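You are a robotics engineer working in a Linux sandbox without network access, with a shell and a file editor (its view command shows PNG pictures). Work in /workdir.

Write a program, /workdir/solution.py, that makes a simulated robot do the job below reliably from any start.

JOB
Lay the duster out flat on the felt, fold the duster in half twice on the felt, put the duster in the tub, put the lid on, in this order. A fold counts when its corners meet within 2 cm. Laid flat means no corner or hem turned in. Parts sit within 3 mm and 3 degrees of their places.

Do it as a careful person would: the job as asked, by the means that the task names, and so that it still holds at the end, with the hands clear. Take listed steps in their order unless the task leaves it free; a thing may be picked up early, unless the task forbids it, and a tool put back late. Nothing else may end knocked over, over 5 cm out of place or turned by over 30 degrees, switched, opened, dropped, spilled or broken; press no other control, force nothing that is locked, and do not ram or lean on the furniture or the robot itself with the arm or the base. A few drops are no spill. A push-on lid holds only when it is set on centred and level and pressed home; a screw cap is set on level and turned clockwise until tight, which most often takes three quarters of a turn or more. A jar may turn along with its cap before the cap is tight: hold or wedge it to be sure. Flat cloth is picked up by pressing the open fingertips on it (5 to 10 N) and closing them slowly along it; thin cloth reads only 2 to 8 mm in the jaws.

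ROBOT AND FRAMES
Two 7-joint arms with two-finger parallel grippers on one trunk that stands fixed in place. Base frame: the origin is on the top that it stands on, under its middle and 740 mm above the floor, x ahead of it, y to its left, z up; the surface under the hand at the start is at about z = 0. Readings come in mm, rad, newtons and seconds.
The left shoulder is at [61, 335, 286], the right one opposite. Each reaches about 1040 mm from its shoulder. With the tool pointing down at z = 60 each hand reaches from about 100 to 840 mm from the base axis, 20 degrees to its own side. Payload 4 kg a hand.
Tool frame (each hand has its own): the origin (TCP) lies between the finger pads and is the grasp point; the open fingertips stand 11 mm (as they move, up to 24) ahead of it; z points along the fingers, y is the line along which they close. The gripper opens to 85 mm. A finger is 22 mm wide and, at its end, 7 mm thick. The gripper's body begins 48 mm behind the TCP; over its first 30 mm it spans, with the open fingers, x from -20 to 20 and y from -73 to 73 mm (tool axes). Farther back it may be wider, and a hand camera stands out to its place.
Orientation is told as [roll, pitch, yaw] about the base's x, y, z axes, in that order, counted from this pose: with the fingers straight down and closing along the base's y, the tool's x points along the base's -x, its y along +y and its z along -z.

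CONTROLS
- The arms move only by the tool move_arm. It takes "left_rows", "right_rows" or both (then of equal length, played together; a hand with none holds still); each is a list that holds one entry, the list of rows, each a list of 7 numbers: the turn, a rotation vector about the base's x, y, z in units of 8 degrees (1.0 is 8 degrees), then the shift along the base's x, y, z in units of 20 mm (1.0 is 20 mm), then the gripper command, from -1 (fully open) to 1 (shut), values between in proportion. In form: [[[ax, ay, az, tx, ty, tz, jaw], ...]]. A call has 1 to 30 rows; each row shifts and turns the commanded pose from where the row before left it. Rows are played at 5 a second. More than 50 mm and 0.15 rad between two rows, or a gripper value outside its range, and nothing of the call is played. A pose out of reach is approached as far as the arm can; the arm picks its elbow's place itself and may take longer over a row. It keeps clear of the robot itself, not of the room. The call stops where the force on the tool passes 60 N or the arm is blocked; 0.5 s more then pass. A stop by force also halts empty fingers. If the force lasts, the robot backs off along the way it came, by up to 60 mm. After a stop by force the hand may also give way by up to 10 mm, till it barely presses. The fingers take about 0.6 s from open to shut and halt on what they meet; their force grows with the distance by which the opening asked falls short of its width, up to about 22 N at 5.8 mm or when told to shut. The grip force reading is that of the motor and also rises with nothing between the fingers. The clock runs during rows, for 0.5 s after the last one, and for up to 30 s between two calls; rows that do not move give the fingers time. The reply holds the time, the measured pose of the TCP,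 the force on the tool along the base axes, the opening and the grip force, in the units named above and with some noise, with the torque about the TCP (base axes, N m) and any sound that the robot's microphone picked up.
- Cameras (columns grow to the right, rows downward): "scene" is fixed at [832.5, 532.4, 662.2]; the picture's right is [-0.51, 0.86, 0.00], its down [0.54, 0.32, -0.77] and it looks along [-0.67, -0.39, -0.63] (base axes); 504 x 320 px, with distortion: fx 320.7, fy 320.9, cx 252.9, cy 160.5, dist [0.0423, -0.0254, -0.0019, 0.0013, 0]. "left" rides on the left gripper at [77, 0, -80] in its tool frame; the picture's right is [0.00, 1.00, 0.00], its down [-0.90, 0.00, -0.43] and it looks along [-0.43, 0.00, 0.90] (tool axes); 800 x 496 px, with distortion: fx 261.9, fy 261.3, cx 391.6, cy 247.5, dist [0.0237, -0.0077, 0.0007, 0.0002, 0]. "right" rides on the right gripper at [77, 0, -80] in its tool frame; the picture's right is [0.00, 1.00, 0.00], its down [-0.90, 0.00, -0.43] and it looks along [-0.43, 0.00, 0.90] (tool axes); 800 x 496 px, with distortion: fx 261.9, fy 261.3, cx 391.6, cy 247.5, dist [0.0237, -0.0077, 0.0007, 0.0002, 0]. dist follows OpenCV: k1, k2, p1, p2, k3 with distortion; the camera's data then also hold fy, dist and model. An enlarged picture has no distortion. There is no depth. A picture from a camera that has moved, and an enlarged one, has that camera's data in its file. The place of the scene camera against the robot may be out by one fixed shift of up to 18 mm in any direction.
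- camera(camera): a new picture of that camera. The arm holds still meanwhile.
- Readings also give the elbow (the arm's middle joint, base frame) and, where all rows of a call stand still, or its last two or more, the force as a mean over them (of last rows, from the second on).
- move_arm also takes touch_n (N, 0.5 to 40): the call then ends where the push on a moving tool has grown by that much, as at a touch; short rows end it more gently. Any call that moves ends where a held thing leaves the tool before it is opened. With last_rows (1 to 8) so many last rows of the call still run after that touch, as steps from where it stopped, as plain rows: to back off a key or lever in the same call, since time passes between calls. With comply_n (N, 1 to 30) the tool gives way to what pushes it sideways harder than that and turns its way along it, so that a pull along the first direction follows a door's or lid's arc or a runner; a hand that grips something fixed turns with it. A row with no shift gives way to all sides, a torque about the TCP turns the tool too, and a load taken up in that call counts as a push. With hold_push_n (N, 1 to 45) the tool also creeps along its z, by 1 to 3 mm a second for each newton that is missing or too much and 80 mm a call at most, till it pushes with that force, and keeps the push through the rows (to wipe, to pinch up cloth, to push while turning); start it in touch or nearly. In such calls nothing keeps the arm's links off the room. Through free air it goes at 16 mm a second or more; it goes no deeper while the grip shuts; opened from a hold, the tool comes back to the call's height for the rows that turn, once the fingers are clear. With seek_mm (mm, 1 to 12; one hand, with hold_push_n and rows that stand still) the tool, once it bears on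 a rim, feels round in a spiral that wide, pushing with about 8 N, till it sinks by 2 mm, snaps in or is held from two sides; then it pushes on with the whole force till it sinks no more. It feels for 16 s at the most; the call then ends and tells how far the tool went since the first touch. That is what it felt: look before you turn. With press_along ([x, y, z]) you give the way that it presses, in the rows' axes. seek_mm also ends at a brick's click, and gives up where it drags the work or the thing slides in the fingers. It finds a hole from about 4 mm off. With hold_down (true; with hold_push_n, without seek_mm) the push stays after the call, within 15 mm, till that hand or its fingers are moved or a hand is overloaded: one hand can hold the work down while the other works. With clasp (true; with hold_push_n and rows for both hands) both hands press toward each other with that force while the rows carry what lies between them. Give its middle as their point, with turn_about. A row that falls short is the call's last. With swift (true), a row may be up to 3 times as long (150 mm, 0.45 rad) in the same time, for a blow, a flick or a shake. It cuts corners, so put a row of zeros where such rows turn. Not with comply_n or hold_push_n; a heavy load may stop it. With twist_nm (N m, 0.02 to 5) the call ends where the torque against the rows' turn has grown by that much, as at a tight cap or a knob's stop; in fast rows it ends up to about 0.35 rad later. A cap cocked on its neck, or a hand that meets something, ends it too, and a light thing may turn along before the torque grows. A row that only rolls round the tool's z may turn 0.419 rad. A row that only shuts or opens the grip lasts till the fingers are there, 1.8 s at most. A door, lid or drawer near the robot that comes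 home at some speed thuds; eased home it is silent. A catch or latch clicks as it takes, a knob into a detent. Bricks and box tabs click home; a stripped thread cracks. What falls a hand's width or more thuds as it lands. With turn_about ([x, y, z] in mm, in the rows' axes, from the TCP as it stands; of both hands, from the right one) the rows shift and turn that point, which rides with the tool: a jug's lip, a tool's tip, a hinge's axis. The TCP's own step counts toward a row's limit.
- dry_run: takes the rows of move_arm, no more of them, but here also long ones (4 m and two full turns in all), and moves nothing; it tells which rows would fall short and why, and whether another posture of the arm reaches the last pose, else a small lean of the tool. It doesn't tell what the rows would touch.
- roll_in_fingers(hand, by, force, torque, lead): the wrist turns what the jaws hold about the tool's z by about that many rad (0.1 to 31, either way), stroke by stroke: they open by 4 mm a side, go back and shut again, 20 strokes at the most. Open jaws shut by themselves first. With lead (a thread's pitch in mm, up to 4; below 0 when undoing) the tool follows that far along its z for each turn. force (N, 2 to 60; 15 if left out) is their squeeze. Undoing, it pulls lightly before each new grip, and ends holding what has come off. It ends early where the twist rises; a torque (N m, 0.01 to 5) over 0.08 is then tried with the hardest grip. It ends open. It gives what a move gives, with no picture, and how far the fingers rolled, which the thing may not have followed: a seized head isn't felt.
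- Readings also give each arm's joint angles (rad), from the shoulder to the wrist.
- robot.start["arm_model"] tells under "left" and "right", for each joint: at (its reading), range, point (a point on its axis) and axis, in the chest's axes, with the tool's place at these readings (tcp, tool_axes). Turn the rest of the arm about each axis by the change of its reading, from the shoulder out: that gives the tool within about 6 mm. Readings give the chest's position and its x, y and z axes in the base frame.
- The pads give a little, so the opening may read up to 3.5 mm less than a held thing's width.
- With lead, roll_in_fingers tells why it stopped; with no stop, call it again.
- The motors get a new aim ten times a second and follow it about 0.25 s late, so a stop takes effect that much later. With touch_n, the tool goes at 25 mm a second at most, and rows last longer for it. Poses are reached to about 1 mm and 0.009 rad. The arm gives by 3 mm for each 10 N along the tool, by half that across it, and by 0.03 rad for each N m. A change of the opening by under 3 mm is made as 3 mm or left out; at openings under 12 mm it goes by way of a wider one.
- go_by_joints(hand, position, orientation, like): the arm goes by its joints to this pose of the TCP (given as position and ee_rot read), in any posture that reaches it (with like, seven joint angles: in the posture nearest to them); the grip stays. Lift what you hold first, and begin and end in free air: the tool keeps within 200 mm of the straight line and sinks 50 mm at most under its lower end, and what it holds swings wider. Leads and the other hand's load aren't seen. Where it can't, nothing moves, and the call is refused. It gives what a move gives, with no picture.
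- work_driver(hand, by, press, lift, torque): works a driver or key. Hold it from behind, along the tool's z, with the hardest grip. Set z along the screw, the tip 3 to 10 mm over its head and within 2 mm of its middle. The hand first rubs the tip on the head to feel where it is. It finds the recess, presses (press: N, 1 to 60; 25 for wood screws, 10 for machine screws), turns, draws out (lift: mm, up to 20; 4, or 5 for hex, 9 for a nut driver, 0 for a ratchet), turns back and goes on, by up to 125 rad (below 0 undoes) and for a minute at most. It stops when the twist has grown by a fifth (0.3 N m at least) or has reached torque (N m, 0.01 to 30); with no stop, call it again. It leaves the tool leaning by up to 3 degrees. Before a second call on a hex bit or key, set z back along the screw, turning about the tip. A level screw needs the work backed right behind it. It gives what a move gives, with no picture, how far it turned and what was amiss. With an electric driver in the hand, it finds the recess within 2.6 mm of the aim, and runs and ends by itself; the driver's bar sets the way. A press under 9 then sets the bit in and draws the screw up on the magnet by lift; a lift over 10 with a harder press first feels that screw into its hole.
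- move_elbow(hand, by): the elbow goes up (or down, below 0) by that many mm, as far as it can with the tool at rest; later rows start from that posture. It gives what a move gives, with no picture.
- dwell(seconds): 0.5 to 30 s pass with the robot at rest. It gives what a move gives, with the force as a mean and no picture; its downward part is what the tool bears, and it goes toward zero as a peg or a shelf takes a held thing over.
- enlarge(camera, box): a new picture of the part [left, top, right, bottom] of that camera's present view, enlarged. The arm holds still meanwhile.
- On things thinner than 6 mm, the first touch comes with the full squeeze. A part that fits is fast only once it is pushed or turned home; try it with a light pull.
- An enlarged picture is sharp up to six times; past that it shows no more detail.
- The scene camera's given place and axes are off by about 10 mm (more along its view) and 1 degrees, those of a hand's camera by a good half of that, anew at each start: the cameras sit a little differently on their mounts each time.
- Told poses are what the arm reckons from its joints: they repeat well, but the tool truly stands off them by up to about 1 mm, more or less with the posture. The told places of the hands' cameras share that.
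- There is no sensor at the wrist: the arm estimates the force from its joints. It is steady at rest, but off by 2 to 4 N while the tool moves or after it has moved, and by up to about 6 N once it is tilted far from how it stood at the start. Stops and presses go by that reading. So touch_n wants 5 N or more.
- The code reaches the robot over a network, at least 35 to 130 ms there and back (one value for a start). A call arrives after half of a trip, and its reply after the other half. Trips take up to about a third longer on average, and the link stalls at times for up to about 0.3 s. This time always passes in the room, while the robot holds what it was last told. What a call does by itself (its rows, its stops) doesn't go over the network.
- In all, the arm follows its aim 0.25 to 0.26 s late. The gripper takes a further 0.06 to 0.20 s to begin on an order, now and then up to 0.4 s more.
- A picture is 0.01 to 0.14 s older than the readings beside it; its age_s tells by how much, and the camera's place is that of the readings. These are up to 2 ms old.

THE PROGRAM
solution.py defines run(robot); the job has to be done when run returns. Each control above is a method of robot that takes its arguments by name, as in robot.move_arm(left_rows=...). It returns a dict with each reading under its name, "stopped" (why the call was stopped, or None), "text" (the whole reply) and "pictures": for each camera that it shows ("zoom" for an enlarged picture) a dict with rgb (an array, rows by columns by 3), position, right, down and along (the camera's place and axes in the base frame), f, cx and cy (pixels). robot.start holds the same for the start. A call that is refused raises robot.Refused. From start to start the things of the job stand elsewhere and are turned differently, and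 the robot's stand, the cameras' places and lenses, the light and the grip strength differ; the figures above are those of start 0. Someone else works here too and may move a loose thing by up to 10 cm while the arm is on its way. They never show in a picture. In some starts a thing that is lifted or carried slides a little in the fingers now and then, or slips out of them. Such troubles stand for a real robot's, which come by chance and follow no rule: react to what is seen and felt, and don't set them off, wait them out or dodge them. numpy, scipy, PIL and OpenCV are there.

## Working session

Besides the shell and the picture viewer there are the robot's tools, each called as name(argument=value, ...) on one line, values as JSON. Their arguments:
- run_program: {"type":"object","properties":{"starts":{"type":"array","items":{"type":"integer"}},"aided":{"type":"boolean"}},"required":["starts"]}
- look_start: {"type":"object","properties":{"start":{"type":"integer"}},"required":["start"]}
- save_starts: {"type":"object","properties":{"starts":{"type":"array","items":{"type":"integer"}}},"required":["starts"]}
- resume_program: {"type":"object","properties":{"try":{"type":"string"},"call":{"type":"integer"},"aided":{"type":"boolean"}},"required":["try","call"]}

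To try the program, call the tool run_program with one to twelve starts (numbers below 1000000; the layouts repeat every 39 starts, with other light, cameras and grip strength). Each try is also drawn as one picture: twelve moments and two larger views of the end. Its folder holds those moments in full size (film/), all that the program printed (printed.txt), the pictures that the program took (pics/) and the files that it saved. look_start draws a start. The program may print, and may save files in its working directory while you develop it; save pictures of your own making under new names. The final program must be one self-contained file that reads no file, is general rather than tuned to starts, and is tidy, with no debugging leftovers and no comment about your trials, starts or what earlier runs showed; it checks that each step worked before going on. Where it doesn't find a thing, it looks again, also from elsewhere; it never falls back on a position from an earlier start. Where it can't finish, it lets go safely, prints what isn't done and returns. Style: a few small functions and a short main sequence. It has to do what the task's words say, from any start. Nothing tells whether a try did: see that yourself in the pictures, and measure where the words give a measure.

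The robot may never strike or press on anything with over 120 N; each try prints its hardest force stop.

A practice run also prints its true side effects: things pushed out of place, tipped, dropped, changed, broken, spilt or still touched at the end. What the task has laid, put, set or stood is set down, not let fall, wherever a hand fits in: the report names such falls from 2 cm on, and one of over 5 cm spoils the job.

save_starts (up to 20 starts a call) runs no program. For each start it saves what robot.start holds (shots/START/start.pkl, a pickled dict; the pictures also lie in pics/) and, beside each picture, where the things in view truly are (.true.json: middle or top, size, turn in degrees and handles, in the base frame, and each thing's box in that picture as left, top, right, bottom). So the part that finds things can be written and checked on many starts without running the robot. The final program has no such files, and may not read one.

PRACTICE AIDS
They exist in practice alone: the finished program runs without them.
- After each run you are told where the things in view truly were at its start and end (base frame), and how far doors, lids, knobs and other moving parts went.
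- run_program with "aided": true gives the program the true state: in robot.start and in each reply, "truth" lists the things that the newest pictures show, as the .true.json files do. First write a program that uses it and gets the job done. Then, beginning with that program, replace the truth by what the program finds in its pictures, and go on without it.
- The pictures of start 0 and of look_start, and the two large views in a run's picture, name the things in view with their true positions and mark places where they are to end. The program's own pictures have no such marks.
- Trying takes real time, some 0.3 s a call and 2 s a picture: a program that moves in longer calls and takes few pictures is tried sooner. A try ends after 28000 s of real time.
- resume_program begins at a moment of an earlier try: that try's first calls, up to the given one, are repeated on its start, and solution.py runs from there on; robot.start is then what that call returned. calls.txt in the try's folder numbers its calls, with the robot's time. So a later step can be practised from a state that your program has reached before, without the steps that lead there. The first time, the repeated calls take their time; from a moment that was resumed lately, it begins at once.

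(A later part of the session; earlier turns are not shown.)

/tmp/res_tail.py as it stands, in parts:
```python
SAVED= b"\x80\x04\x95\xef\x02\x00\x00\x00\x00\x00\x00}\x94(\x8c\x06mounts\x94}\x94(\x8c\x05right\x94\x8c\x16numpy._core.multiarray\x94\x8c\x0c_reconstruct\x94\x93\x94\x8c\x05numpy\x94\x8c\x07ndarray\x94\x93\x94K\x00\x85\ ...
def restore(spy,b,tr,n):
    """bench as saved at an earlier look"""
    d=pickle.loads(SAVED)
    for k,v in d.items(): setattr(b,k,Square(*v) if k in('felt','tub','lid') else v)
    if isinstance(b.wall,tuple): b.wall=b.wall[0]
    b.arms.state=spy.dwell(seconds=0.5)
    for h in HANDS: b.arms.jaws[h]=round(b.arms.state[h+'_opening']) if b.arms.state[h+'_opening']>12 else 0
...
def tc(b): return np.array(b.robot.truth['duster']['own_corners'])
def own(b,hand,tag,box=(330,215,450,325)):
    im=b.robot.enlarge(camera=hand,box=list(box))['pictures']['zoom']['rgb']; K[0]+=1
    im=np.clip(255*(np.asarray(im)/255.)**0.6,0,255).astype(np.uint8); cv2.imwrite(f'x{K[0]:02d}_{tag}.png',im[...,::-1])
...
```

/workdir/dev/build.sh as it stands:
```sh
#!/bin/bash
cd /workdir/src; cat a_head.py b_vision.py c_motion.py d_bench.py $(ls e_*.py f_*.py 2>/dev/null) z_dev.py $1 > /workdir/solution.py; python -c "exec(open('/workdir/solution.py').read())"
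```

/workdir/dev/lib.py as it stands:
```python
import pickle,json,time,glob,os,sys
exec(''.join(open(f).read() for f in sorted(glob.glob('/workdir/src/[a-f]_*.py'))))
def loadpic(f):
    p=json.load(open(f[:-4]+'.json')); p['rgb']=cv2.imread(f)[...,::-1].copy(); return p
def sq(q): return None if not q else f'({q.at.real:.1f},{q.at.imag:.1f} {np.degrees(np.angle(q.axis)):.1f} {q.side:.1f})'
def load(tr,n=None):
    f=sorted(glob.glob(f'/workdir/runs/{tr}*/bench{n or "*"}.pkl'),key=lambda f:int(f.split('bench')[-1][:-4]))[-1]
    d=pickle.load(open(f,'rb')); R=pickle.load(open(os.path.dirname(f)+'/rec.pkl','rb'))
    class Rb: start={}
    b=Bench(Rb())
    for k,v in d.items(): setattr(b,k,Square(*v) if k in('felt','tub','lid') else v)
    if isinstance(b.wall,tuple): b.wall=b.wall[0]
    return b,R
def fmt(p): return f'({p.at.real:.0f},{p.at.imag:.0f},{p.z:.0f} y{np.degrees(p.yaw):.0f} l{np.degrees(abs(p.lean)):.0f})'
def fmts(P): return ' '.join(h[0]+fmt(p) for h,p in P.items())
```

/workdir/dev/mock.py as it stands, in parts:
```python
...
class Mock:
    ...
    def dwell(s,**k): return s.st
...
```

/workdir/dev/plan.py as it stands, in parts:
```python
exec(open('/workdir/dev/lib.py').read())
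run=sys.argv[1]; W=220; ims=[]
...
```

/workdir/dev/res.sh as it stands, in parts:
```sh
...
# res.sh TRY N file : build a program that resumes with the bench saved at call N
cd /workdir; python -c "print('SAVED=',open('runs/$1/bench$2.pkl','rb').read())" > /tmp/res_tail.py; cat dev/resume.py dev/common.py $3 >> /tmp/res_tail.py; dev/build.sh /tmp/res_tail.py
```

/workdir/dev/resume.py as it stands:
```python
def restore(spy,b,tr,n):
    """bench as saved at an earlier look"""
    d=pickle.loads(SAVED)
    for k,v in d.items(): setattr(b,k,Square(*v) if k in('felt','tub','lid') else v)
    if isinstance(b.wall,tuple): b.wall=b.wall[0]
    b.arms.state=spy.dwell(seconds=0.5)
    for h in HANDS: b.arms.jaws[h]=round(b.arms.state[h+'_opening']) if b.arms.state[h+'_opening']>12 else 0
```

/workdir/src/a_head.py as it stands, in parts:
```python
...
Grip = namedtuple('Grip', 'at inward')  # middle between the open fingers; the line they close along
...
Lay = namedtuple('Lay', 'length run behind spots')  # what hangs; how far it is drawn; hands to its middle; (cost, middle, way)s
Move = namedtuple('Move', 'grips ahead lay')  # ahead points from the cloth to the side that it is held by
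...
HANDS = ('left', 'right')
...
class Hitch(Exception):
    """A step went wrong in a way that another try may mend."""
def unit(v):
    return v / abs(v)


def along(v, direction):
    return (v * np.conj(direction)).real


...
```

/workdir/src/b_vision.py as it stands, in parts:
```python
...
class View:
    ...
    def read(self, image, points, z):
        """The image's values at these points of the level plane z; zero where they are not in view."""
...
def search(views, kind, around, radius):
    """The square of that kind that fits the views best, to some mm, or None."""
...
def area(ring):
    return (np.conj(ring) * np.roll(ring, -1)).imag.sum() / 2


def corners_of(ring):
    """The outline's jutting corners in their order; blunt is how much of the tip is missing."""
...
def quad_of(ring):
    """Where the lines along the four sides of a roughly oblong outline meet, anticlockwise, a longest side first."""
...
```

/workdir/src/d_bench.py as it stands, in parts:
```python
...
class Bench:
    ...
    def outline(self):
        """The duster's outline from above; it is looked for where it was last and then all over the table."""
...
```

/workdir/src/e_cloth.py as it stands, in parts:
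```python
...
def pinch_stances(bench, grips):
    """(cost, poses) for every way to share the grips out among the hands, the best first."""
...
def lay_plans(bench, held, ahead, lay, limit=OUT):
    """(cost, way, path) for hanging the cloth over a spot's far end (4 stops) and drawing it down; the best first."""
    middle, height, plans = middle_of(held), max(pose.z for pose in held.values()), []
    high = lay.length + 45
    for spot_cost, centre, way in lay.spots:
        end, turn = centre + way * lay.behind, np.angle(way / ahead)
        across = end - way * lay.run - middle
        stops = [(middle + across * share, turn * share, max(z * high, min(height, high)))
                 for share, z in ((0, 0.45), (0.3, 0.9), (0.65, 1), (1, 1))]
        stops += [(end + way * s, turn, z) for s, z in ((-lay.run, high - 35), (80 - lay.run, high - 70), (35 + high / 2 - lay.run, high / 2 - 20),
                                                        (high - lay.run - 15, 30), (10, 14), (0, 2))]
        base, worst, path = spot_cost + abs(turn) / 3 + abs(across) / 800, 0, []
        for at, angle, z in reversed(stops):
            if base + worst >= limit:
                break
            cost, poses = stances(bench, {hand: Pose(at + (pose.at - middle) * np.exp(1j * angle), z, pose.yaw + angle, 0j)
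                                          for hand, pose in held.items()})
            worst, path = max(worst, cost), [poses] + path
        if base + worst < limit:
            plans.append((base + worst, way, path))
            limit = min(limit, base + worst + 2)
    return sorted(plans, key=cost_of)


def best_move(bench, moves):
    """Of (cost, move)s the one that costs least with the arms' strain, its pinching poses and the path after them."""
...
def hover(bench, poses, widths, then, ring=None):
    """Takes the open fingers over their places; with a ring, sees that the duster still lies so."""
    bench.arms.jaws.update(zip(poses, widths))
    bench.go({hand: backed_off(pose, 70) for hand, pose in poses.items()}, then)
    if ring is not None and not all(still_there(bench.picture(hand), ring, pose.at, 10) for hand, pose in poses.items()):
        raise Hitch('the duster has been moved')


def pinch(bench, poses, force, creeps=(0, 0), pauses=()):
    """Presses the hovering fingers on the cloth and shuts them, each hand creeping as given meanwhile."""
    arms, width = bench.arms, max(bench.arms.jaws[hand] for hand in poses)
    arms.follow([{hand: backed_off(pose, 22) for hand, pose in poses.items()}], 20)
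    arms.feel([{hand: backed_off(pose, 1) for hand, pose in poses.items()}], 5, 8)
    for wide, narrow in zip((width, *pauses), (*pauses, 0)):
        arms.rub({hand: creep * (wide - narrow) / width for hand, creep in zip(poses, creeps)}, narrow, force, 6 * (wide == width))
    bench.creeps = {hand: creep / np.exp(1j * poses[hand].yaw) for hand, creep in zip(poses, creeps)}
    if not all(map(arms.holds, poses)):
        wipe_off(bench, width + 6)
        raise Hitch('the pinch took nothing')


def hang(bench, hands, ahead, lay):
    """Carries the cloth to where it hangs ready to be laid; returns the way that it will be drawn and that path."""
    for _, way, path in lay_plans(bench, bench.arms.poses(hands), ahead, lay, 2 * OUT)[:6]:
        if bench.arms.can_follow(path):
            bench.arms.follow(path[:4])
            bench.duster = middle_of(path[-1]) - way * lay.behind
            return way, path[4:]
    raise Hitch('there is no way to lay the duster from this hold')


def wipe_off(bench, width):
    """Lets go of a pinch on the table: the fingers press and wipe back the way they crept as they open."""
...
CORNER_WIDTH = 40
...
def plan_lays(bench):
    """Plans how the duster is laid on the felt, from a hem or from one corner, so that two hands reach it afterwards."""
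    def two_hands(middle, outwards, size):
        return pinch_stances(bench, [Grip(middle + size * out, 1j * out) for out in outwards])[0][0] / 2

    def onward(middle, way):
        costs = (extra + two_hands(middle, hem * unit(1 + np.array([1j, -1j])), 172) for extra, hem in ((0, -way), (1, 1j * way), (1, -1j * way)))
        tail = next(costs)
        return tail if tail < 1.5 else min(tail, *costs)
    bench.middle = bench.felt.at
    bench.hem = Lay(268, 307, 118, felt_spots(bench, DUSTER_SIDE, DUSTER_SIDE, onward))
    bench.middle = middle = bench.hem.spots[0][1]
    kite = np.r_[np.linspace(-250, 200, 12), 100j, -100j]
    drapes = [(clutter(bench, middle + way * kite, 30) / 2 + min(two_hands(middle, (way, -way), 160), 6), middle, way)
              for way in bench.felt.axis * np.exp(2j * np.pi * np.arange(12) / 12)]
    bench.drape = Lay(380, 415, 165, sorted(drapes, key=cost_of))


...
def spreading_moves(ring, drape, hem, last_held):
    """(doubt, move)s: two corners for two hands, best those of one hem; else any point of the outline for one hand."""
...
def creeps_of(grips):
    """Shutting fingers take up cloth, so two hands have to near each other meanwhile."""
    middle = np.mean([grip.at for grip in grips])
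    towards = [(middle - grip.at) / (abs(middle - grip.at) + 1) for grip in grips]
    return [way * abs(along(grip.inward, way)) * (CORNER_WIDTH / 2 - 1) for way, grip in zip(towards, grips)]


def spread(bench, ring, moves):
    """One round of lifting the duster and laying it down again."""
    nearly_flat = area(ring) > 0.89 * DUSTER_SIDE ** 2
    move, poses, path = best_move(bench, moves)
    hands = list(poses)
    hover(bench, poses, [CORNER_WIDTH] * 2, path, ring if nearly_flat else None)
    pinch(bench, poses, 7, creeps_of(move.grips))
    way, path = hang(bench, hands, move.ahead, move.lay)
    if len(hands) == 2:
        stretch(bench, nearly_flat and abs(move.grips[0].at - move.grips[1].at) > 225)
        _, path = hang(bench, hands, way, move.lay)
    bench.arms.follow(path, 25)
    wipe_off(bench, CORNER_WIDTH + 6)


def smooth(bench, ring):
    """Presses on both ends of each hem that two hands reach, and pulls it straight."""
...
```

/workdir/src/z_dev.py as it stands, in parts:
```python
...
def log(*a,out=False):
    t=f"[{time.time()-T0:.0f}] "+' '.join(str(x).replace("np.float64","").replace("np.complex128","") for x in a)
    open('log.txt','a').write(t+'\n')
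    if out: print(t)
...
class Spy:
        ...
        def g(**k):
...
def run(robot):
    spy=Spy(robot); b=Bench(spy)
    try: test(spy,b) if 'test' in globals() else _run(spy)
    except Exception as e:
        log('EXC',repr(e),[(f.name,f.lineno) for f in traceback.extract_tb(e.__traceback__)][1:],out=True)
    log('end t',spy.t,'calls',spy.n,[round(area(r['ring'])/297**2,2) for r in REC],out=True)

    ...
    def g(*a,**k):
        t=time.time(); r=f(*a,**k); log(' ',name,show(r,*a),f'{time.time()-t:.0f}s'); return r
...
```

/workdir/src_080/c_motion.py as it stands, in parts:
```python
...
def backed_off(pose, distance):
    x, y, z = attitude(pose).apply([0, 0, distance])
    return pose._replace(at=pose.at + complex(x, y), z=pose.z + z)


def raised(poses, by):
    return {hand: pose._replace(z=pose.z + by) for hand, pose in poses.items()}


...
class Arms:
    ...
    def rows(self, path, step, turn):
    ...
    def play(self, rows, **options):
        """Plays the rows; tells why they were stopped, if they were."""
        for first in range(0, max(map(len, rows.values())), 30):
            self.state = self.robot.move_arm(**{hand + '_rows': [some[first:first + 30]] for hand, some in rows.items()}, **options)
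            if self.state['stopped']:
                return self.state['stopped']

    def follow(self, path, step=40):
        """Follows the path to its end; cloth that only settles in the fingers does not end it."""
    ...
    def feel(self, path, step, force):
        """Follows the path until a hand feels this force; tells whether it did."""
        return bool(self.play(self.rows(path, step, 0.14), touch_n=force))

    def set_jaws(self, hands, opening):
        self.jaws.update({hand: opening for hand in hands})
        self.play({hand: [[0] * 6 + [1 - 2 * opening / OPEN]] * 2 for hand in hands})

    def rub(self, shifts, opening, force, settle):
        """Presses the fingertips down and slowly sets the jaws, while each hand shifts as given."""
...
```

View /workdir/view/m.png

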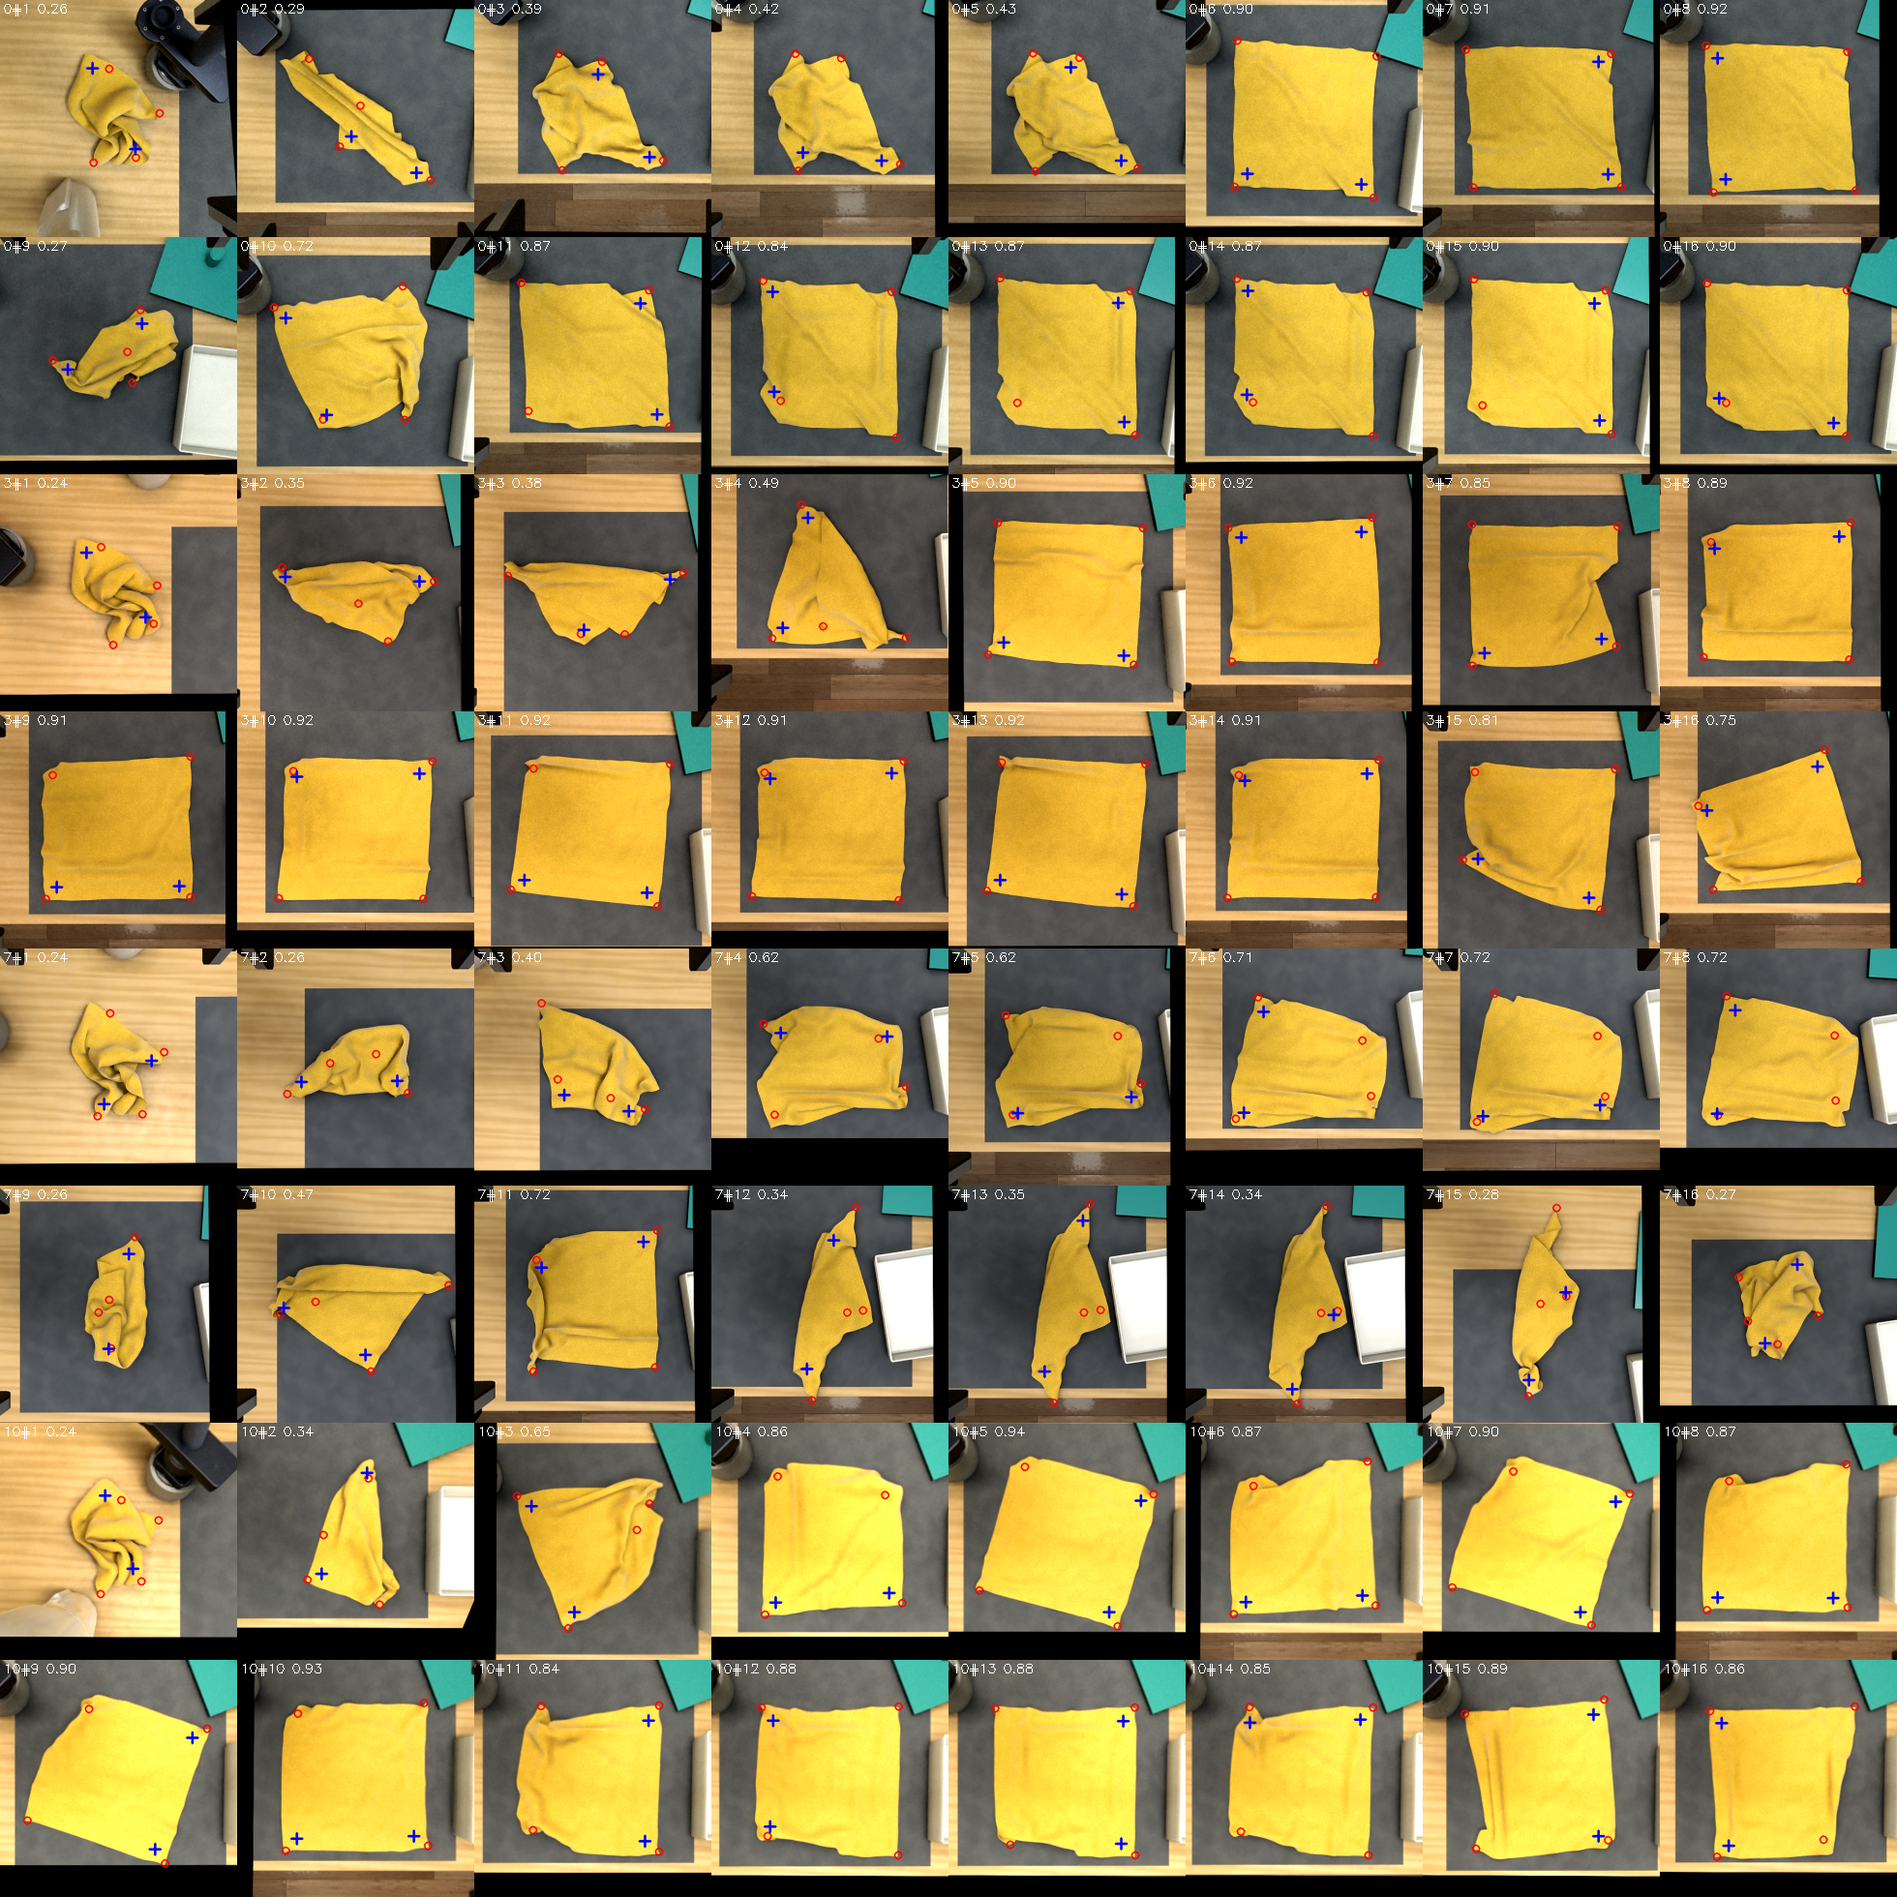

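```bash
cd /workdir; cat dev/y4.py; for r in 086 087 088 089; do echo == $r; cut -c1-220 runs/${r}_start3/printed.txt; done; python - <<'E'
exec(open('/workdir/dev/lib.py').read())
ims=[]
for s,ks in ((3,(5,6,8,10)),(0,(6,8,15,16))):
    R=pickle.load(open(f'/workdir/runs/093_start{s}/rec.pkl','rb'))
    for k in ks:
        r=R[k-1]; g=r['img'][...,0].astype(float); m=np.median(g[200:320,200:320]); im=np.uint8(np.clip((g-m)*4+160,0,255))[60:460,60:460]; im=np.ascontiguousarray(im); cv2.putText(im,f"{s}#{k} top{r['truth']['top_z']} open{r['truth']['lies_open']}",(3,13),0,0.5,255,1); ims.append(im)
cv2.imwrite('/workdir/view/m.png',np.vstack([np.hstack(ims[:4]),np.hstack(ims[4:])]))
E
```

```text
def close(b,k,t,h=None):
    if not h: b.robot.camera(camera='scene'); b.look_down(tc(b)[k]@[1,1j,0],70); h=min(HANDS,key=lambda h:abs(b.arms.pose(h).at-tc(b)[k]@[1,1j,0]))
    v=b.picture(h); at=tc(b)[k]@[1,1j,0]; r=v.rays(np.array([at]),2)[0]; p=v.picture; u,w=p['cx']+p['f']*r[0]/r[2],p['cy']+p['f']*r[1]/r[2]; s=p['f']*60/r[2]
    own(b,h,f'{t}_{k}',[int(max(0,u-s)),int(max(0,w-s*.75)),int(min(800,u+s)),int(min(496,w+s*.75))])
    C=tc(b); log(t,k,'z',C[k,2],'sides',[round(np.linalg.norm(C[k]-C[(k+j)%4])) for j in (1,3,2)],out=True)
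def test(spy,b):
    restore(spy,b,0,0); A=b.arms; ring=b.outline(); last=None
    for k,op,d,by,F,ang in OPS:
        Z=tc(b)@[1,1j,0]; u=unit(Z[(k+2)%4]-Z[k])*np.exp(1j*ang); tip=Z[k]
        c,P=pinch_stances(b,[Grip(tip+u*d,u)])[0]; (h,p),=P.items()
        def down(W): hover(b,P,[W],()); A.follow([{h:backed_off(p,25)}],20); A.feel([P],5,6)
        if op=='press': down(0); A.rub({h:u*by},0,F,4)
        if op=='hump': down(by); A.rub({h:0},ang*0+PR.get('to',10),F,4); A.follow([raised(A.poses([h]),15)],10); close(b,k,'held',h); A.set_jaws([h],25)
        if op=='doze': down(by); A.rub({h:u*(by-PR.get('to',10))/2},PR.get('to',10),F,4); close(b,k,'held',h); A.rub({h:-u*(by-PR.get('to',10))/2},by,F,2)
        if op=='iron': down(0); A.rub({h:-u*by/2},by,F,4); A.state=spy.dwell(seconds=PR['t'].pop(0)); log(A.state[h+'_contact_force'],A.pose(h).z,out=True)
        if op=='skim':
            down(0); A.rub({h:0},0,3,0); z=A.pose(h).z; p=A.pose(h); A.follow([{h:p._replace(z=z+PR['gap'])}]); A.follow([{h:p._replace(z=z+PR['gap'],at=p.at-u*by)}],5); log('z',z,A.pose(h).z,out=True); close(b,k,'skimmed',h)
            A.rub({h:0},0,F,0); A.state=spy.dwell(seconds=PR['t'].pop(0))
        if op=='spread': down(0); A.rub({h:-u*by/2},by,F,4)
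        A.follow([raised(A.poses([h]),70)],25); A.follow([{h:A.pose(h)._replace(at=tip+30*np.exp(1j*A.pose(h).yaw))}]); close(b,k,f'{op}{d},{by}',h)
PR={}
== 086
[48] [[488.0, 440.0, 309.0], [460.0, 446.0, 112.0], [304.0, 244.0, 61.0], [307.0, 226.0, 301.0]]
[69] [[679.0, 269.0, 6.0], [547.0, 365.0, 21.0], [332.0, 211.0, 7.0], [492.0, 61.0, 5.0]] 23
[80] end t 272.0 calls 35 [(0.94), (0.76)]
== 087
[79] press0,0 1 z 16.0 sides [263, 167, 311]
[95] spread12,60 1 z 17.0 sides [273, 202, 343]
[112] held 1 z 30.0 sides [258, 199, 325]
[119] hump3,40 1 z 19.0 sides [273, 207, 344]
[139] held 1 z 24.0 sides [279, 205, 352]
[144] hump3,40 1 z 18.0 sides [276, 216, 357]
[144] end t 331.9 calls 54 [(0.76)]
== 088
[26] spread20,70 1 z 23.0 sides [282, 210, 355]
[45] spread30,50 1 z 18.0 sides [286, 220, 365]
[67] spread30,70 3 z 2.0 sides [286, 246, 372]
[67] end t 327.2 calls 49 [(0.76)]
== 089
[30] [-1.4, -1.5, 7.3] -1.399952000016004
[34] iron20,46 1 z 22.0 sides [274, 198, 340]
[73] [-0.8, -1.4, 5.2] 1.572699962759465
[77] iron35,30 1 z 21.0 sides [273, 203, 342]
[95] [-3.1, -1.2, 19.3] 0.20515466117310766
[96] EXC Hitch('the left hand did not get there: stopped in row 3 (left hand): the held thing left the tool; the commanded pose is now the measured one') [('test', 1520), ('follow', 420)]
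[96] end t 351.1 calls 49 [(0.76)]
```

View /workdir/view/m.png

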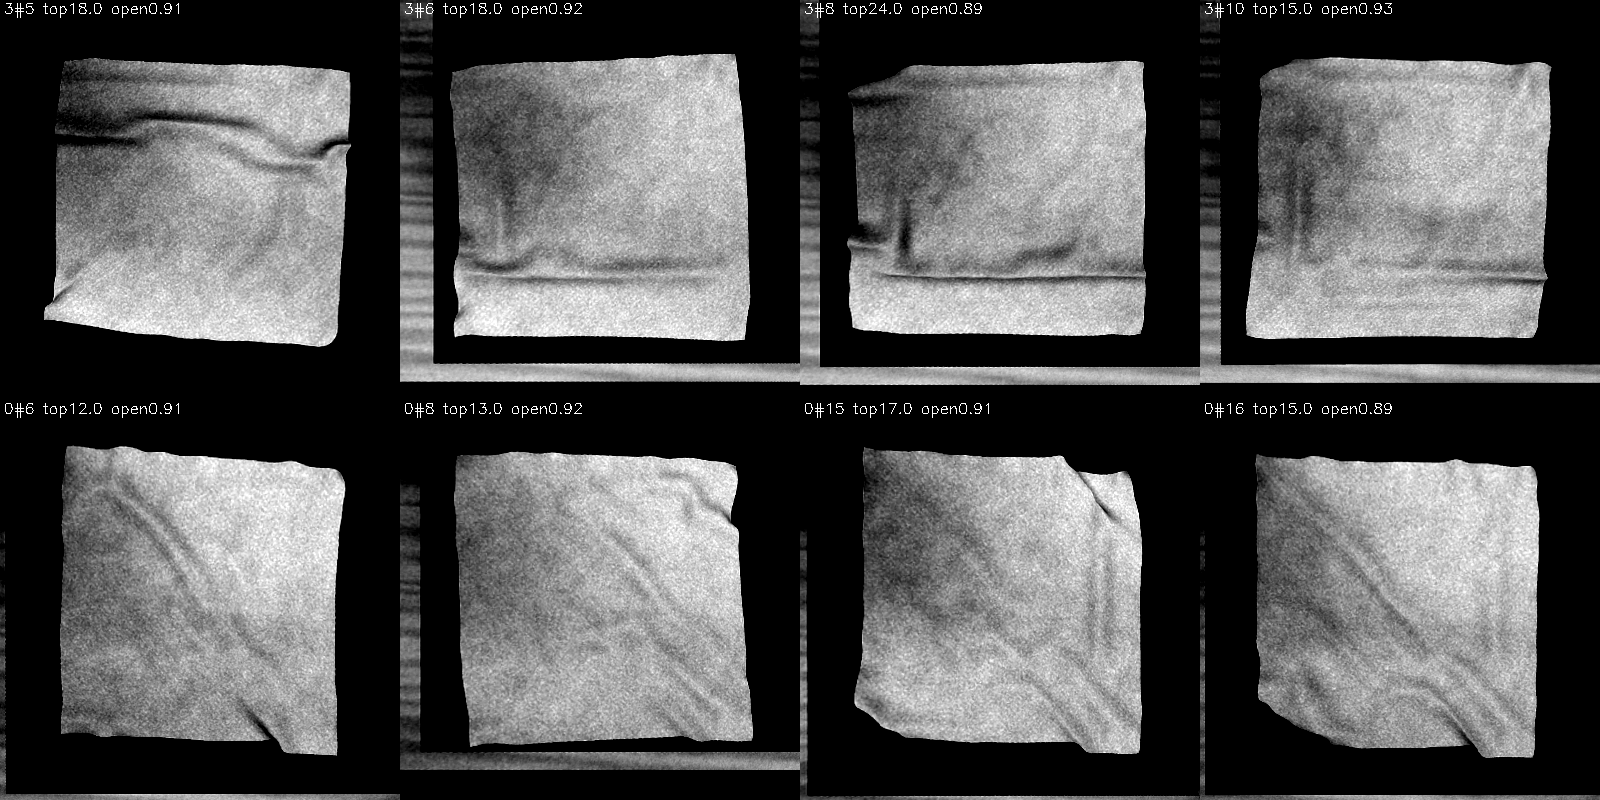

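```bash
cd /workdir; head -3 runs/093_start3/calls.txt; sed -n 164p runs/093_start3/calls.txt | cut -c1-200; python - <<'E'
p='src/e_cloth.py'; s=open(p).read()
old=s[s.index("        stops += [(end + way * s, turn, z) for s, z in ((-lay.run, high - 35)"):s.index("        base, worst, path = spot_cost")]
new='''        stops += [(end + way * s, turn, z) for s, z in ((15 - lay.run, lay.length + 22), (130 - lay.run, lay.length - 35),
                                                        (-lay.length / 2 + 8, lay.length / 2 - 5), (-15, 32), (10, 14), (0, 2))]
'''
s=s.replace(old,new).replace("high = lay.length + 45","high = lay.length + 50")
s=s.replace("Lay(268, 307, 118,","Lay(286, 370, 123,").replace("Lay(380, 415, 165,","Lay(380, 440, 165,")
s=s.replace('''    if not all(map(arms.holds, poses)):
        wipe_off(bench, width + 6)
        raise Hitch('the pinch took nothing')
''','''    if not all(map(arms.holds, poses)):
        wipe_off(bench, width + 6)
        raise Hitch('the pinch took nothing')


def try_hold(bench, hands, width):
    """Lifts the pinched cloth a little, and lays it back if a hand turns out to have lost it."""
    arms, down = bench.arms, bench.arms.poses(hands)
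    arms.play(arms.rows([raised(down, 35)] * 3, 12, 0.14))
    if not all(map(arms.holds, hands)):
        arms.play(arms.rows([raised(down, 3)], 12, 0.14))
        wipe_off(bench, width + 6)
        raise Hitch('the pinch did not hold')
''')
s=s.replace("    pinch(bench, poses, 7, creeps_of(move.grips))\n","    pinch(bench, poses, 7, creeps_of(move.grips))\n    try_hold(bench, hands, CORNER_WIDTH)\n")
open(p,'w').write(s)
E
cat > dev/multi.py <<'E'
# multi.py harness.py 'params' TRY/N ... : build a program that resumes from any of these moments
import sys,subprocess,pickle
h,par,pts=sys.argv[1],sys.argv[2],sys.argv[3:]
S={}
for p in pts:
    tr,n=p.split('/'); n,_,bn=n.partition(':'); S[p]=(open(f'/workdir/runs/{tr}/bench{bn or n}.pkl','rb').read(),[l for l in open(f'/workdir/runs/{tr}/calls.txt') if l.split()[0].rstrip(':.')==n][0])
import re
T={k:(v[0],float(re.search(r't\s*=?\s*([0-9.]+)',v[1]).group(1)) if re.search(r'\bt\s*=?\s*([0-9.]+)',v[1]) else float(re.findall(r'[0-9]+\.[0-9]+',v[1])[0])) for k,v in S.items()}
print({k:v[1] for k,v in T.items()})
tail=f'POINTS={T!r}\n'+open('/workdir/dev/resume.py').read().replace("d=pickle.loads(SAVED)","t=spy.dwell(seconds=0.5)['t']; key=min(POINTS,key=lambda k:abs(POINTS[k][1]-t)); KEY[:]=[key]; d=pickle.loads(POINTS[key][0]); log(key,t)")+'KEY=[]\nLIMIT=5000\n'+open('/workdir/dev/common.py').read()+open('/workdir/dev/'+h).read()+'\n'+par+'\n'
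open('/tmp/res_tail.py','w').write(tail); subprocess.run(['/workdir/dev/build.sh','/tmp/res_tail.py'])
E
cat > dev/z1.py <<'E'
def state(b,t):
    ring=b.outline(); C=tc(b); q=quad_of(ring); Z=C@[1,1j,0]
    log(t,f'area {area(ring)/297**2:.3f} top',b.robot.truth['duster']['top_z'],'off',[round(min(abs(q-z))) for z in Z],'z',C[:,2].astype(int).tolist(),'n',b.robot.n,out=True); return ring
def turn_over(b,ring,bad):
    quad=quad_of(ring); k=np.argmin(abs(quad-bad)); moves=[]
    lay=Lay(212,296,63,b.hem.spots)
    for j in (k+1,k+2):
        a,c,d,e=np.roll(quad,-j); ua,uc=unit(e-a),unit(d-c); ac=unit(c-a)
        moves.append((0,Move([Grip(a+80*ua+18*ac,ua),Grip(c+80*uc-18*ac,uc)],unit(ua+uc),lay)))
    move,poses,path=best_move(b,moves); hands=list(poses)
    hover(b,poses,[46]*2,path,ring); pinch(b,poses,7); try_hold(b,hands,46)
    way,path=hang(b,hands,move.ahead,move.lay); b.arms.follow(path[:-2]+[raised(path[-1],9)],25); b.arms.set_jaws(HANDS,18); b.arms.follow([raised(b.arms.poses(),70)],25)
def sweep(b,ring,bad,tip=0.04):
    A=b.arms; c=min(corners_of(ring),key=lambda c:abs(c.at-bad)); Z=tc(b)@[1,1j,0]; k=np.argmin(abs(Z-bad))
    q=quad_of(ring); j=np.argmin(abs(q-bad)); u=unit(unit(q[j-1]-q[j])+unit(q[(j+1)%4]-q[j])); h=along(ring-q[j],u).min(); w=min(2*h+12,80)
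    log('sweep h',round(h),out=True)
    _,P=pinch_stances(b,[Grip(q[j]+u*(2*h+18),u)])[0]; (hand,p),=P.items(); P={hand:p._replace(lean=p.lean-tip*u)}
    hover(b,P,[0],()); own(b,hand,'over',(290,190,490,340)); A.follow([{hand:backed_off(P[hand],25)}],20); A.feel([P],5,6)
    A.rub({hand:-u*w/2},w,5,4); own(b,hand,'swept',(290,190,490,340)); A.follow([raised(A.poses([hand]),70)],25); own(b,hand,'after',(290,190,490,340))
def round_at(b,ring,bad):
    moves=[(d,m) for d,m in spreading_moves(ring,b.drape,b.hem,[]) if len(m.grips)==2 and min(abs(g.at-bad) for g in m.grips)<70]
    spread(b,ring,moves)
def test(spy,b):
    restore(spy,b,0,0); k=BAD[KEY[0]]; ring=state(b,'start'); plan_lays(b); bad=lambda:tc(b)[k]@[1,1j,0]
    turn_over(b,ring,bad()); ring=state(b,'turned')
    sweep(b,ring,bad()); ring=state(b,'swept')
    round_at(b,ring,bad()); ring=state(b,'round')
    smooth(b,ring); ring=state(b,'smoothed')
BAD={'093_start3/164':3,'093_start10/101':1}
E
python dev/multi.py z1.py '' 093_start3/164 093_start10/101
```

```text
1 0.1 s camera
2 0.2 s camera
3 0.3 s camera
164 307.6 s enlarge
{'093_start3/164': 307.6, '093_start10/101': 200.0}
```

resume_program(try="093_start3", call=164, aided=true)

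```text
start 3: the program ran to its end; ended at 465 s after 79 calls; force stops 0; side effects: none; picture: runs/094_start3/film.png
truly, at the start (base frame, mm): duster middle [198.0, 102.0, 16.0], its own corners [[288.0, 113.0, 1.0], [261.0, 27.0, 4.0], [107.0, 148.0, 1.0], [240.0, 172.0, 1.0]], 26% lying open; felt top [474.0, 276.0, 0.0], turned 45.0 degrees; duster tub top [730.0, 424.0, 4.0], turned 50.0 degrees; tub middle [730.0, 424.0, 25.0], turned 50.0 degrees; tub lid middle [480.0, 622.0, 17.0], turned -123.0 degrees
truly, at the end (base frame, mm): duster middle [501.0, 228.0, 2.0], its own corners [[525.0, 25.0, 4.0], [298.0, 205.0, 9.0], [478.0, 431.0, 8.0], [702.0, 254.0, 10.0]], 97% lying open; felt top [474.0, 276.0, 0.0], turned 45.0 degrees; duster tub top [730.0, 424.0, 4.0], turned 50.0 degrees; tub middle [730.0, 424.0, 25.0], turned 50.0 degrees; tub lid middle [480.0, 622.0, 17.0], turned -123.0 degrees
[433] start area 0.891 top 24.0 off [6, 5, 3, 33] z [1, 1, 1, 1] n 5
[500] turned area 0.618 top 26.0 off [62, 76, 6, 9] z [7, 2, 9, 17] n 21
[500] sweep h 3
[515] swept area 0.619 top 26.0 off [68, 73, 5, 6] z [8, 2, 9, 14] n 33
[576] round area 0.929 top 18.0 off [6, 11, 6, 22] z [7, 16, 9, 11] n 52
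[628] smoothed area 0.960 top 10.0 off [2, 3, 4, 11] z [4, 9, 8, 10] n 79
[628] end t 465.3 calls 79 [(0.89), (0.62), (0.62), (0.93), (0.96)]
```

resume_program(try="093_start10", call=101, aided=true)

```text
start 10: the program ran to its end; ended at 330 s after 68 calls; force stops 0; side effects: none; picture: runs/095_start10/film.png
truly, at the start (base frame, mm): duster middle [8.0, -170.0, 15.0], its own corners [[107.0, -190.0, 1.0], [66.0, -264.0, 12.0], [-35.0, -103.0, 1.0], [46.0, -79.0, 1.0]], 27% lying open; felt top [262.0, 64.0, 0.0], turned 45.0 degrees; duster tub top [519.0, 230.0, 4.0], turned 44.0 degrees; tub middle [519.0, 230.0, 25.0], turned 44.0 degrees; tub lid middle [274.0, 375.0, 17.0], turned 66.0 degrees
truly, at the end (base frame, mm): duster middle [312.0, 45.0, 2.0], its own corners [[321.0, -164.0, 5.0], [490.0, 58.0, 16.0], [305.0, 247.0, 10.0], [112.0, 38.0, 6.0]], 96% lying open; felt top [262.0, 64.0, 0.0], turned 45.0 degrees; duster tub top [519.0, 230.0, 4.0], turned 44.0 degrees; tub middle [519.0, 230.0, 25.0], turned 44.0 degrees; tub lid middle [274.0, 375.0, 17.0], turned 66.0 degrees
[266] start area 0.939 top 14.0 off [6, 36, 16, 5] z [10, 1, 13, 10] n 5
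[347] turned area 0.662 top 25.0 off [92, 34, 12, 65] z [5, 16, 5, 8] n 21
[347] sweep h 20
[372] swept area 0.665 top 25.0 off [93, 15, 13, 66] z [5, 16, 5, 8] n 33
[450] round area 0.952 top 23.0 off [10, 24, 6, 3] z [4, 23, 10, 8] n 53
[492] smoothed area 0.955 top 16.0 off [6, 25, 4, 8] z [5, 16, 10, 6] n 68
[492] end t 329.6 calls 68 [(0.94), (0.66), (0.67), (0.95), (0.96)]
```

```bash
cd /workdir; ls -ld --time-style=full-iso runs/09[45]*
```

```text
drwxr-xr-x 4 agent agent 4096 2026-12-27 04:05:32.114363940 +0000 runs/094_start3
drwxr-xr-x 4 agent agent 4096 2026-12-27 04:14:22.454340123 +0000 runs/095_start10
```

```bash
cd /workdir; cat > /tmp/t.py <<'E'
import subprocess,cv2,numpy as np,glob,sys
rows=[]
for run in sys.argv[1:]:
    subprocess.run(f'W=380 C=5 H=200 python dev/rec.py {run} ""',shell=True); a=cv2.imread('view/m.png'); rows.append(a)
    ims=[cv2.resize(cv2.imread(f),(380,285)) for f in sorted(glob.glob(f'runs/{run}*/x*.png'))]
    while ims and len(ims)%5: ims.append(ims[0]*0)
    rows+=[np.hstack(ims[i:i+5]) for i in range(0,len(ims),5)]
cv2.imwrite('view/m.png',np.vstack(rows))
E
cp /tmp/t.py dev/both.py; python dev/both.py 094 095
```

```text
(no output)
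```

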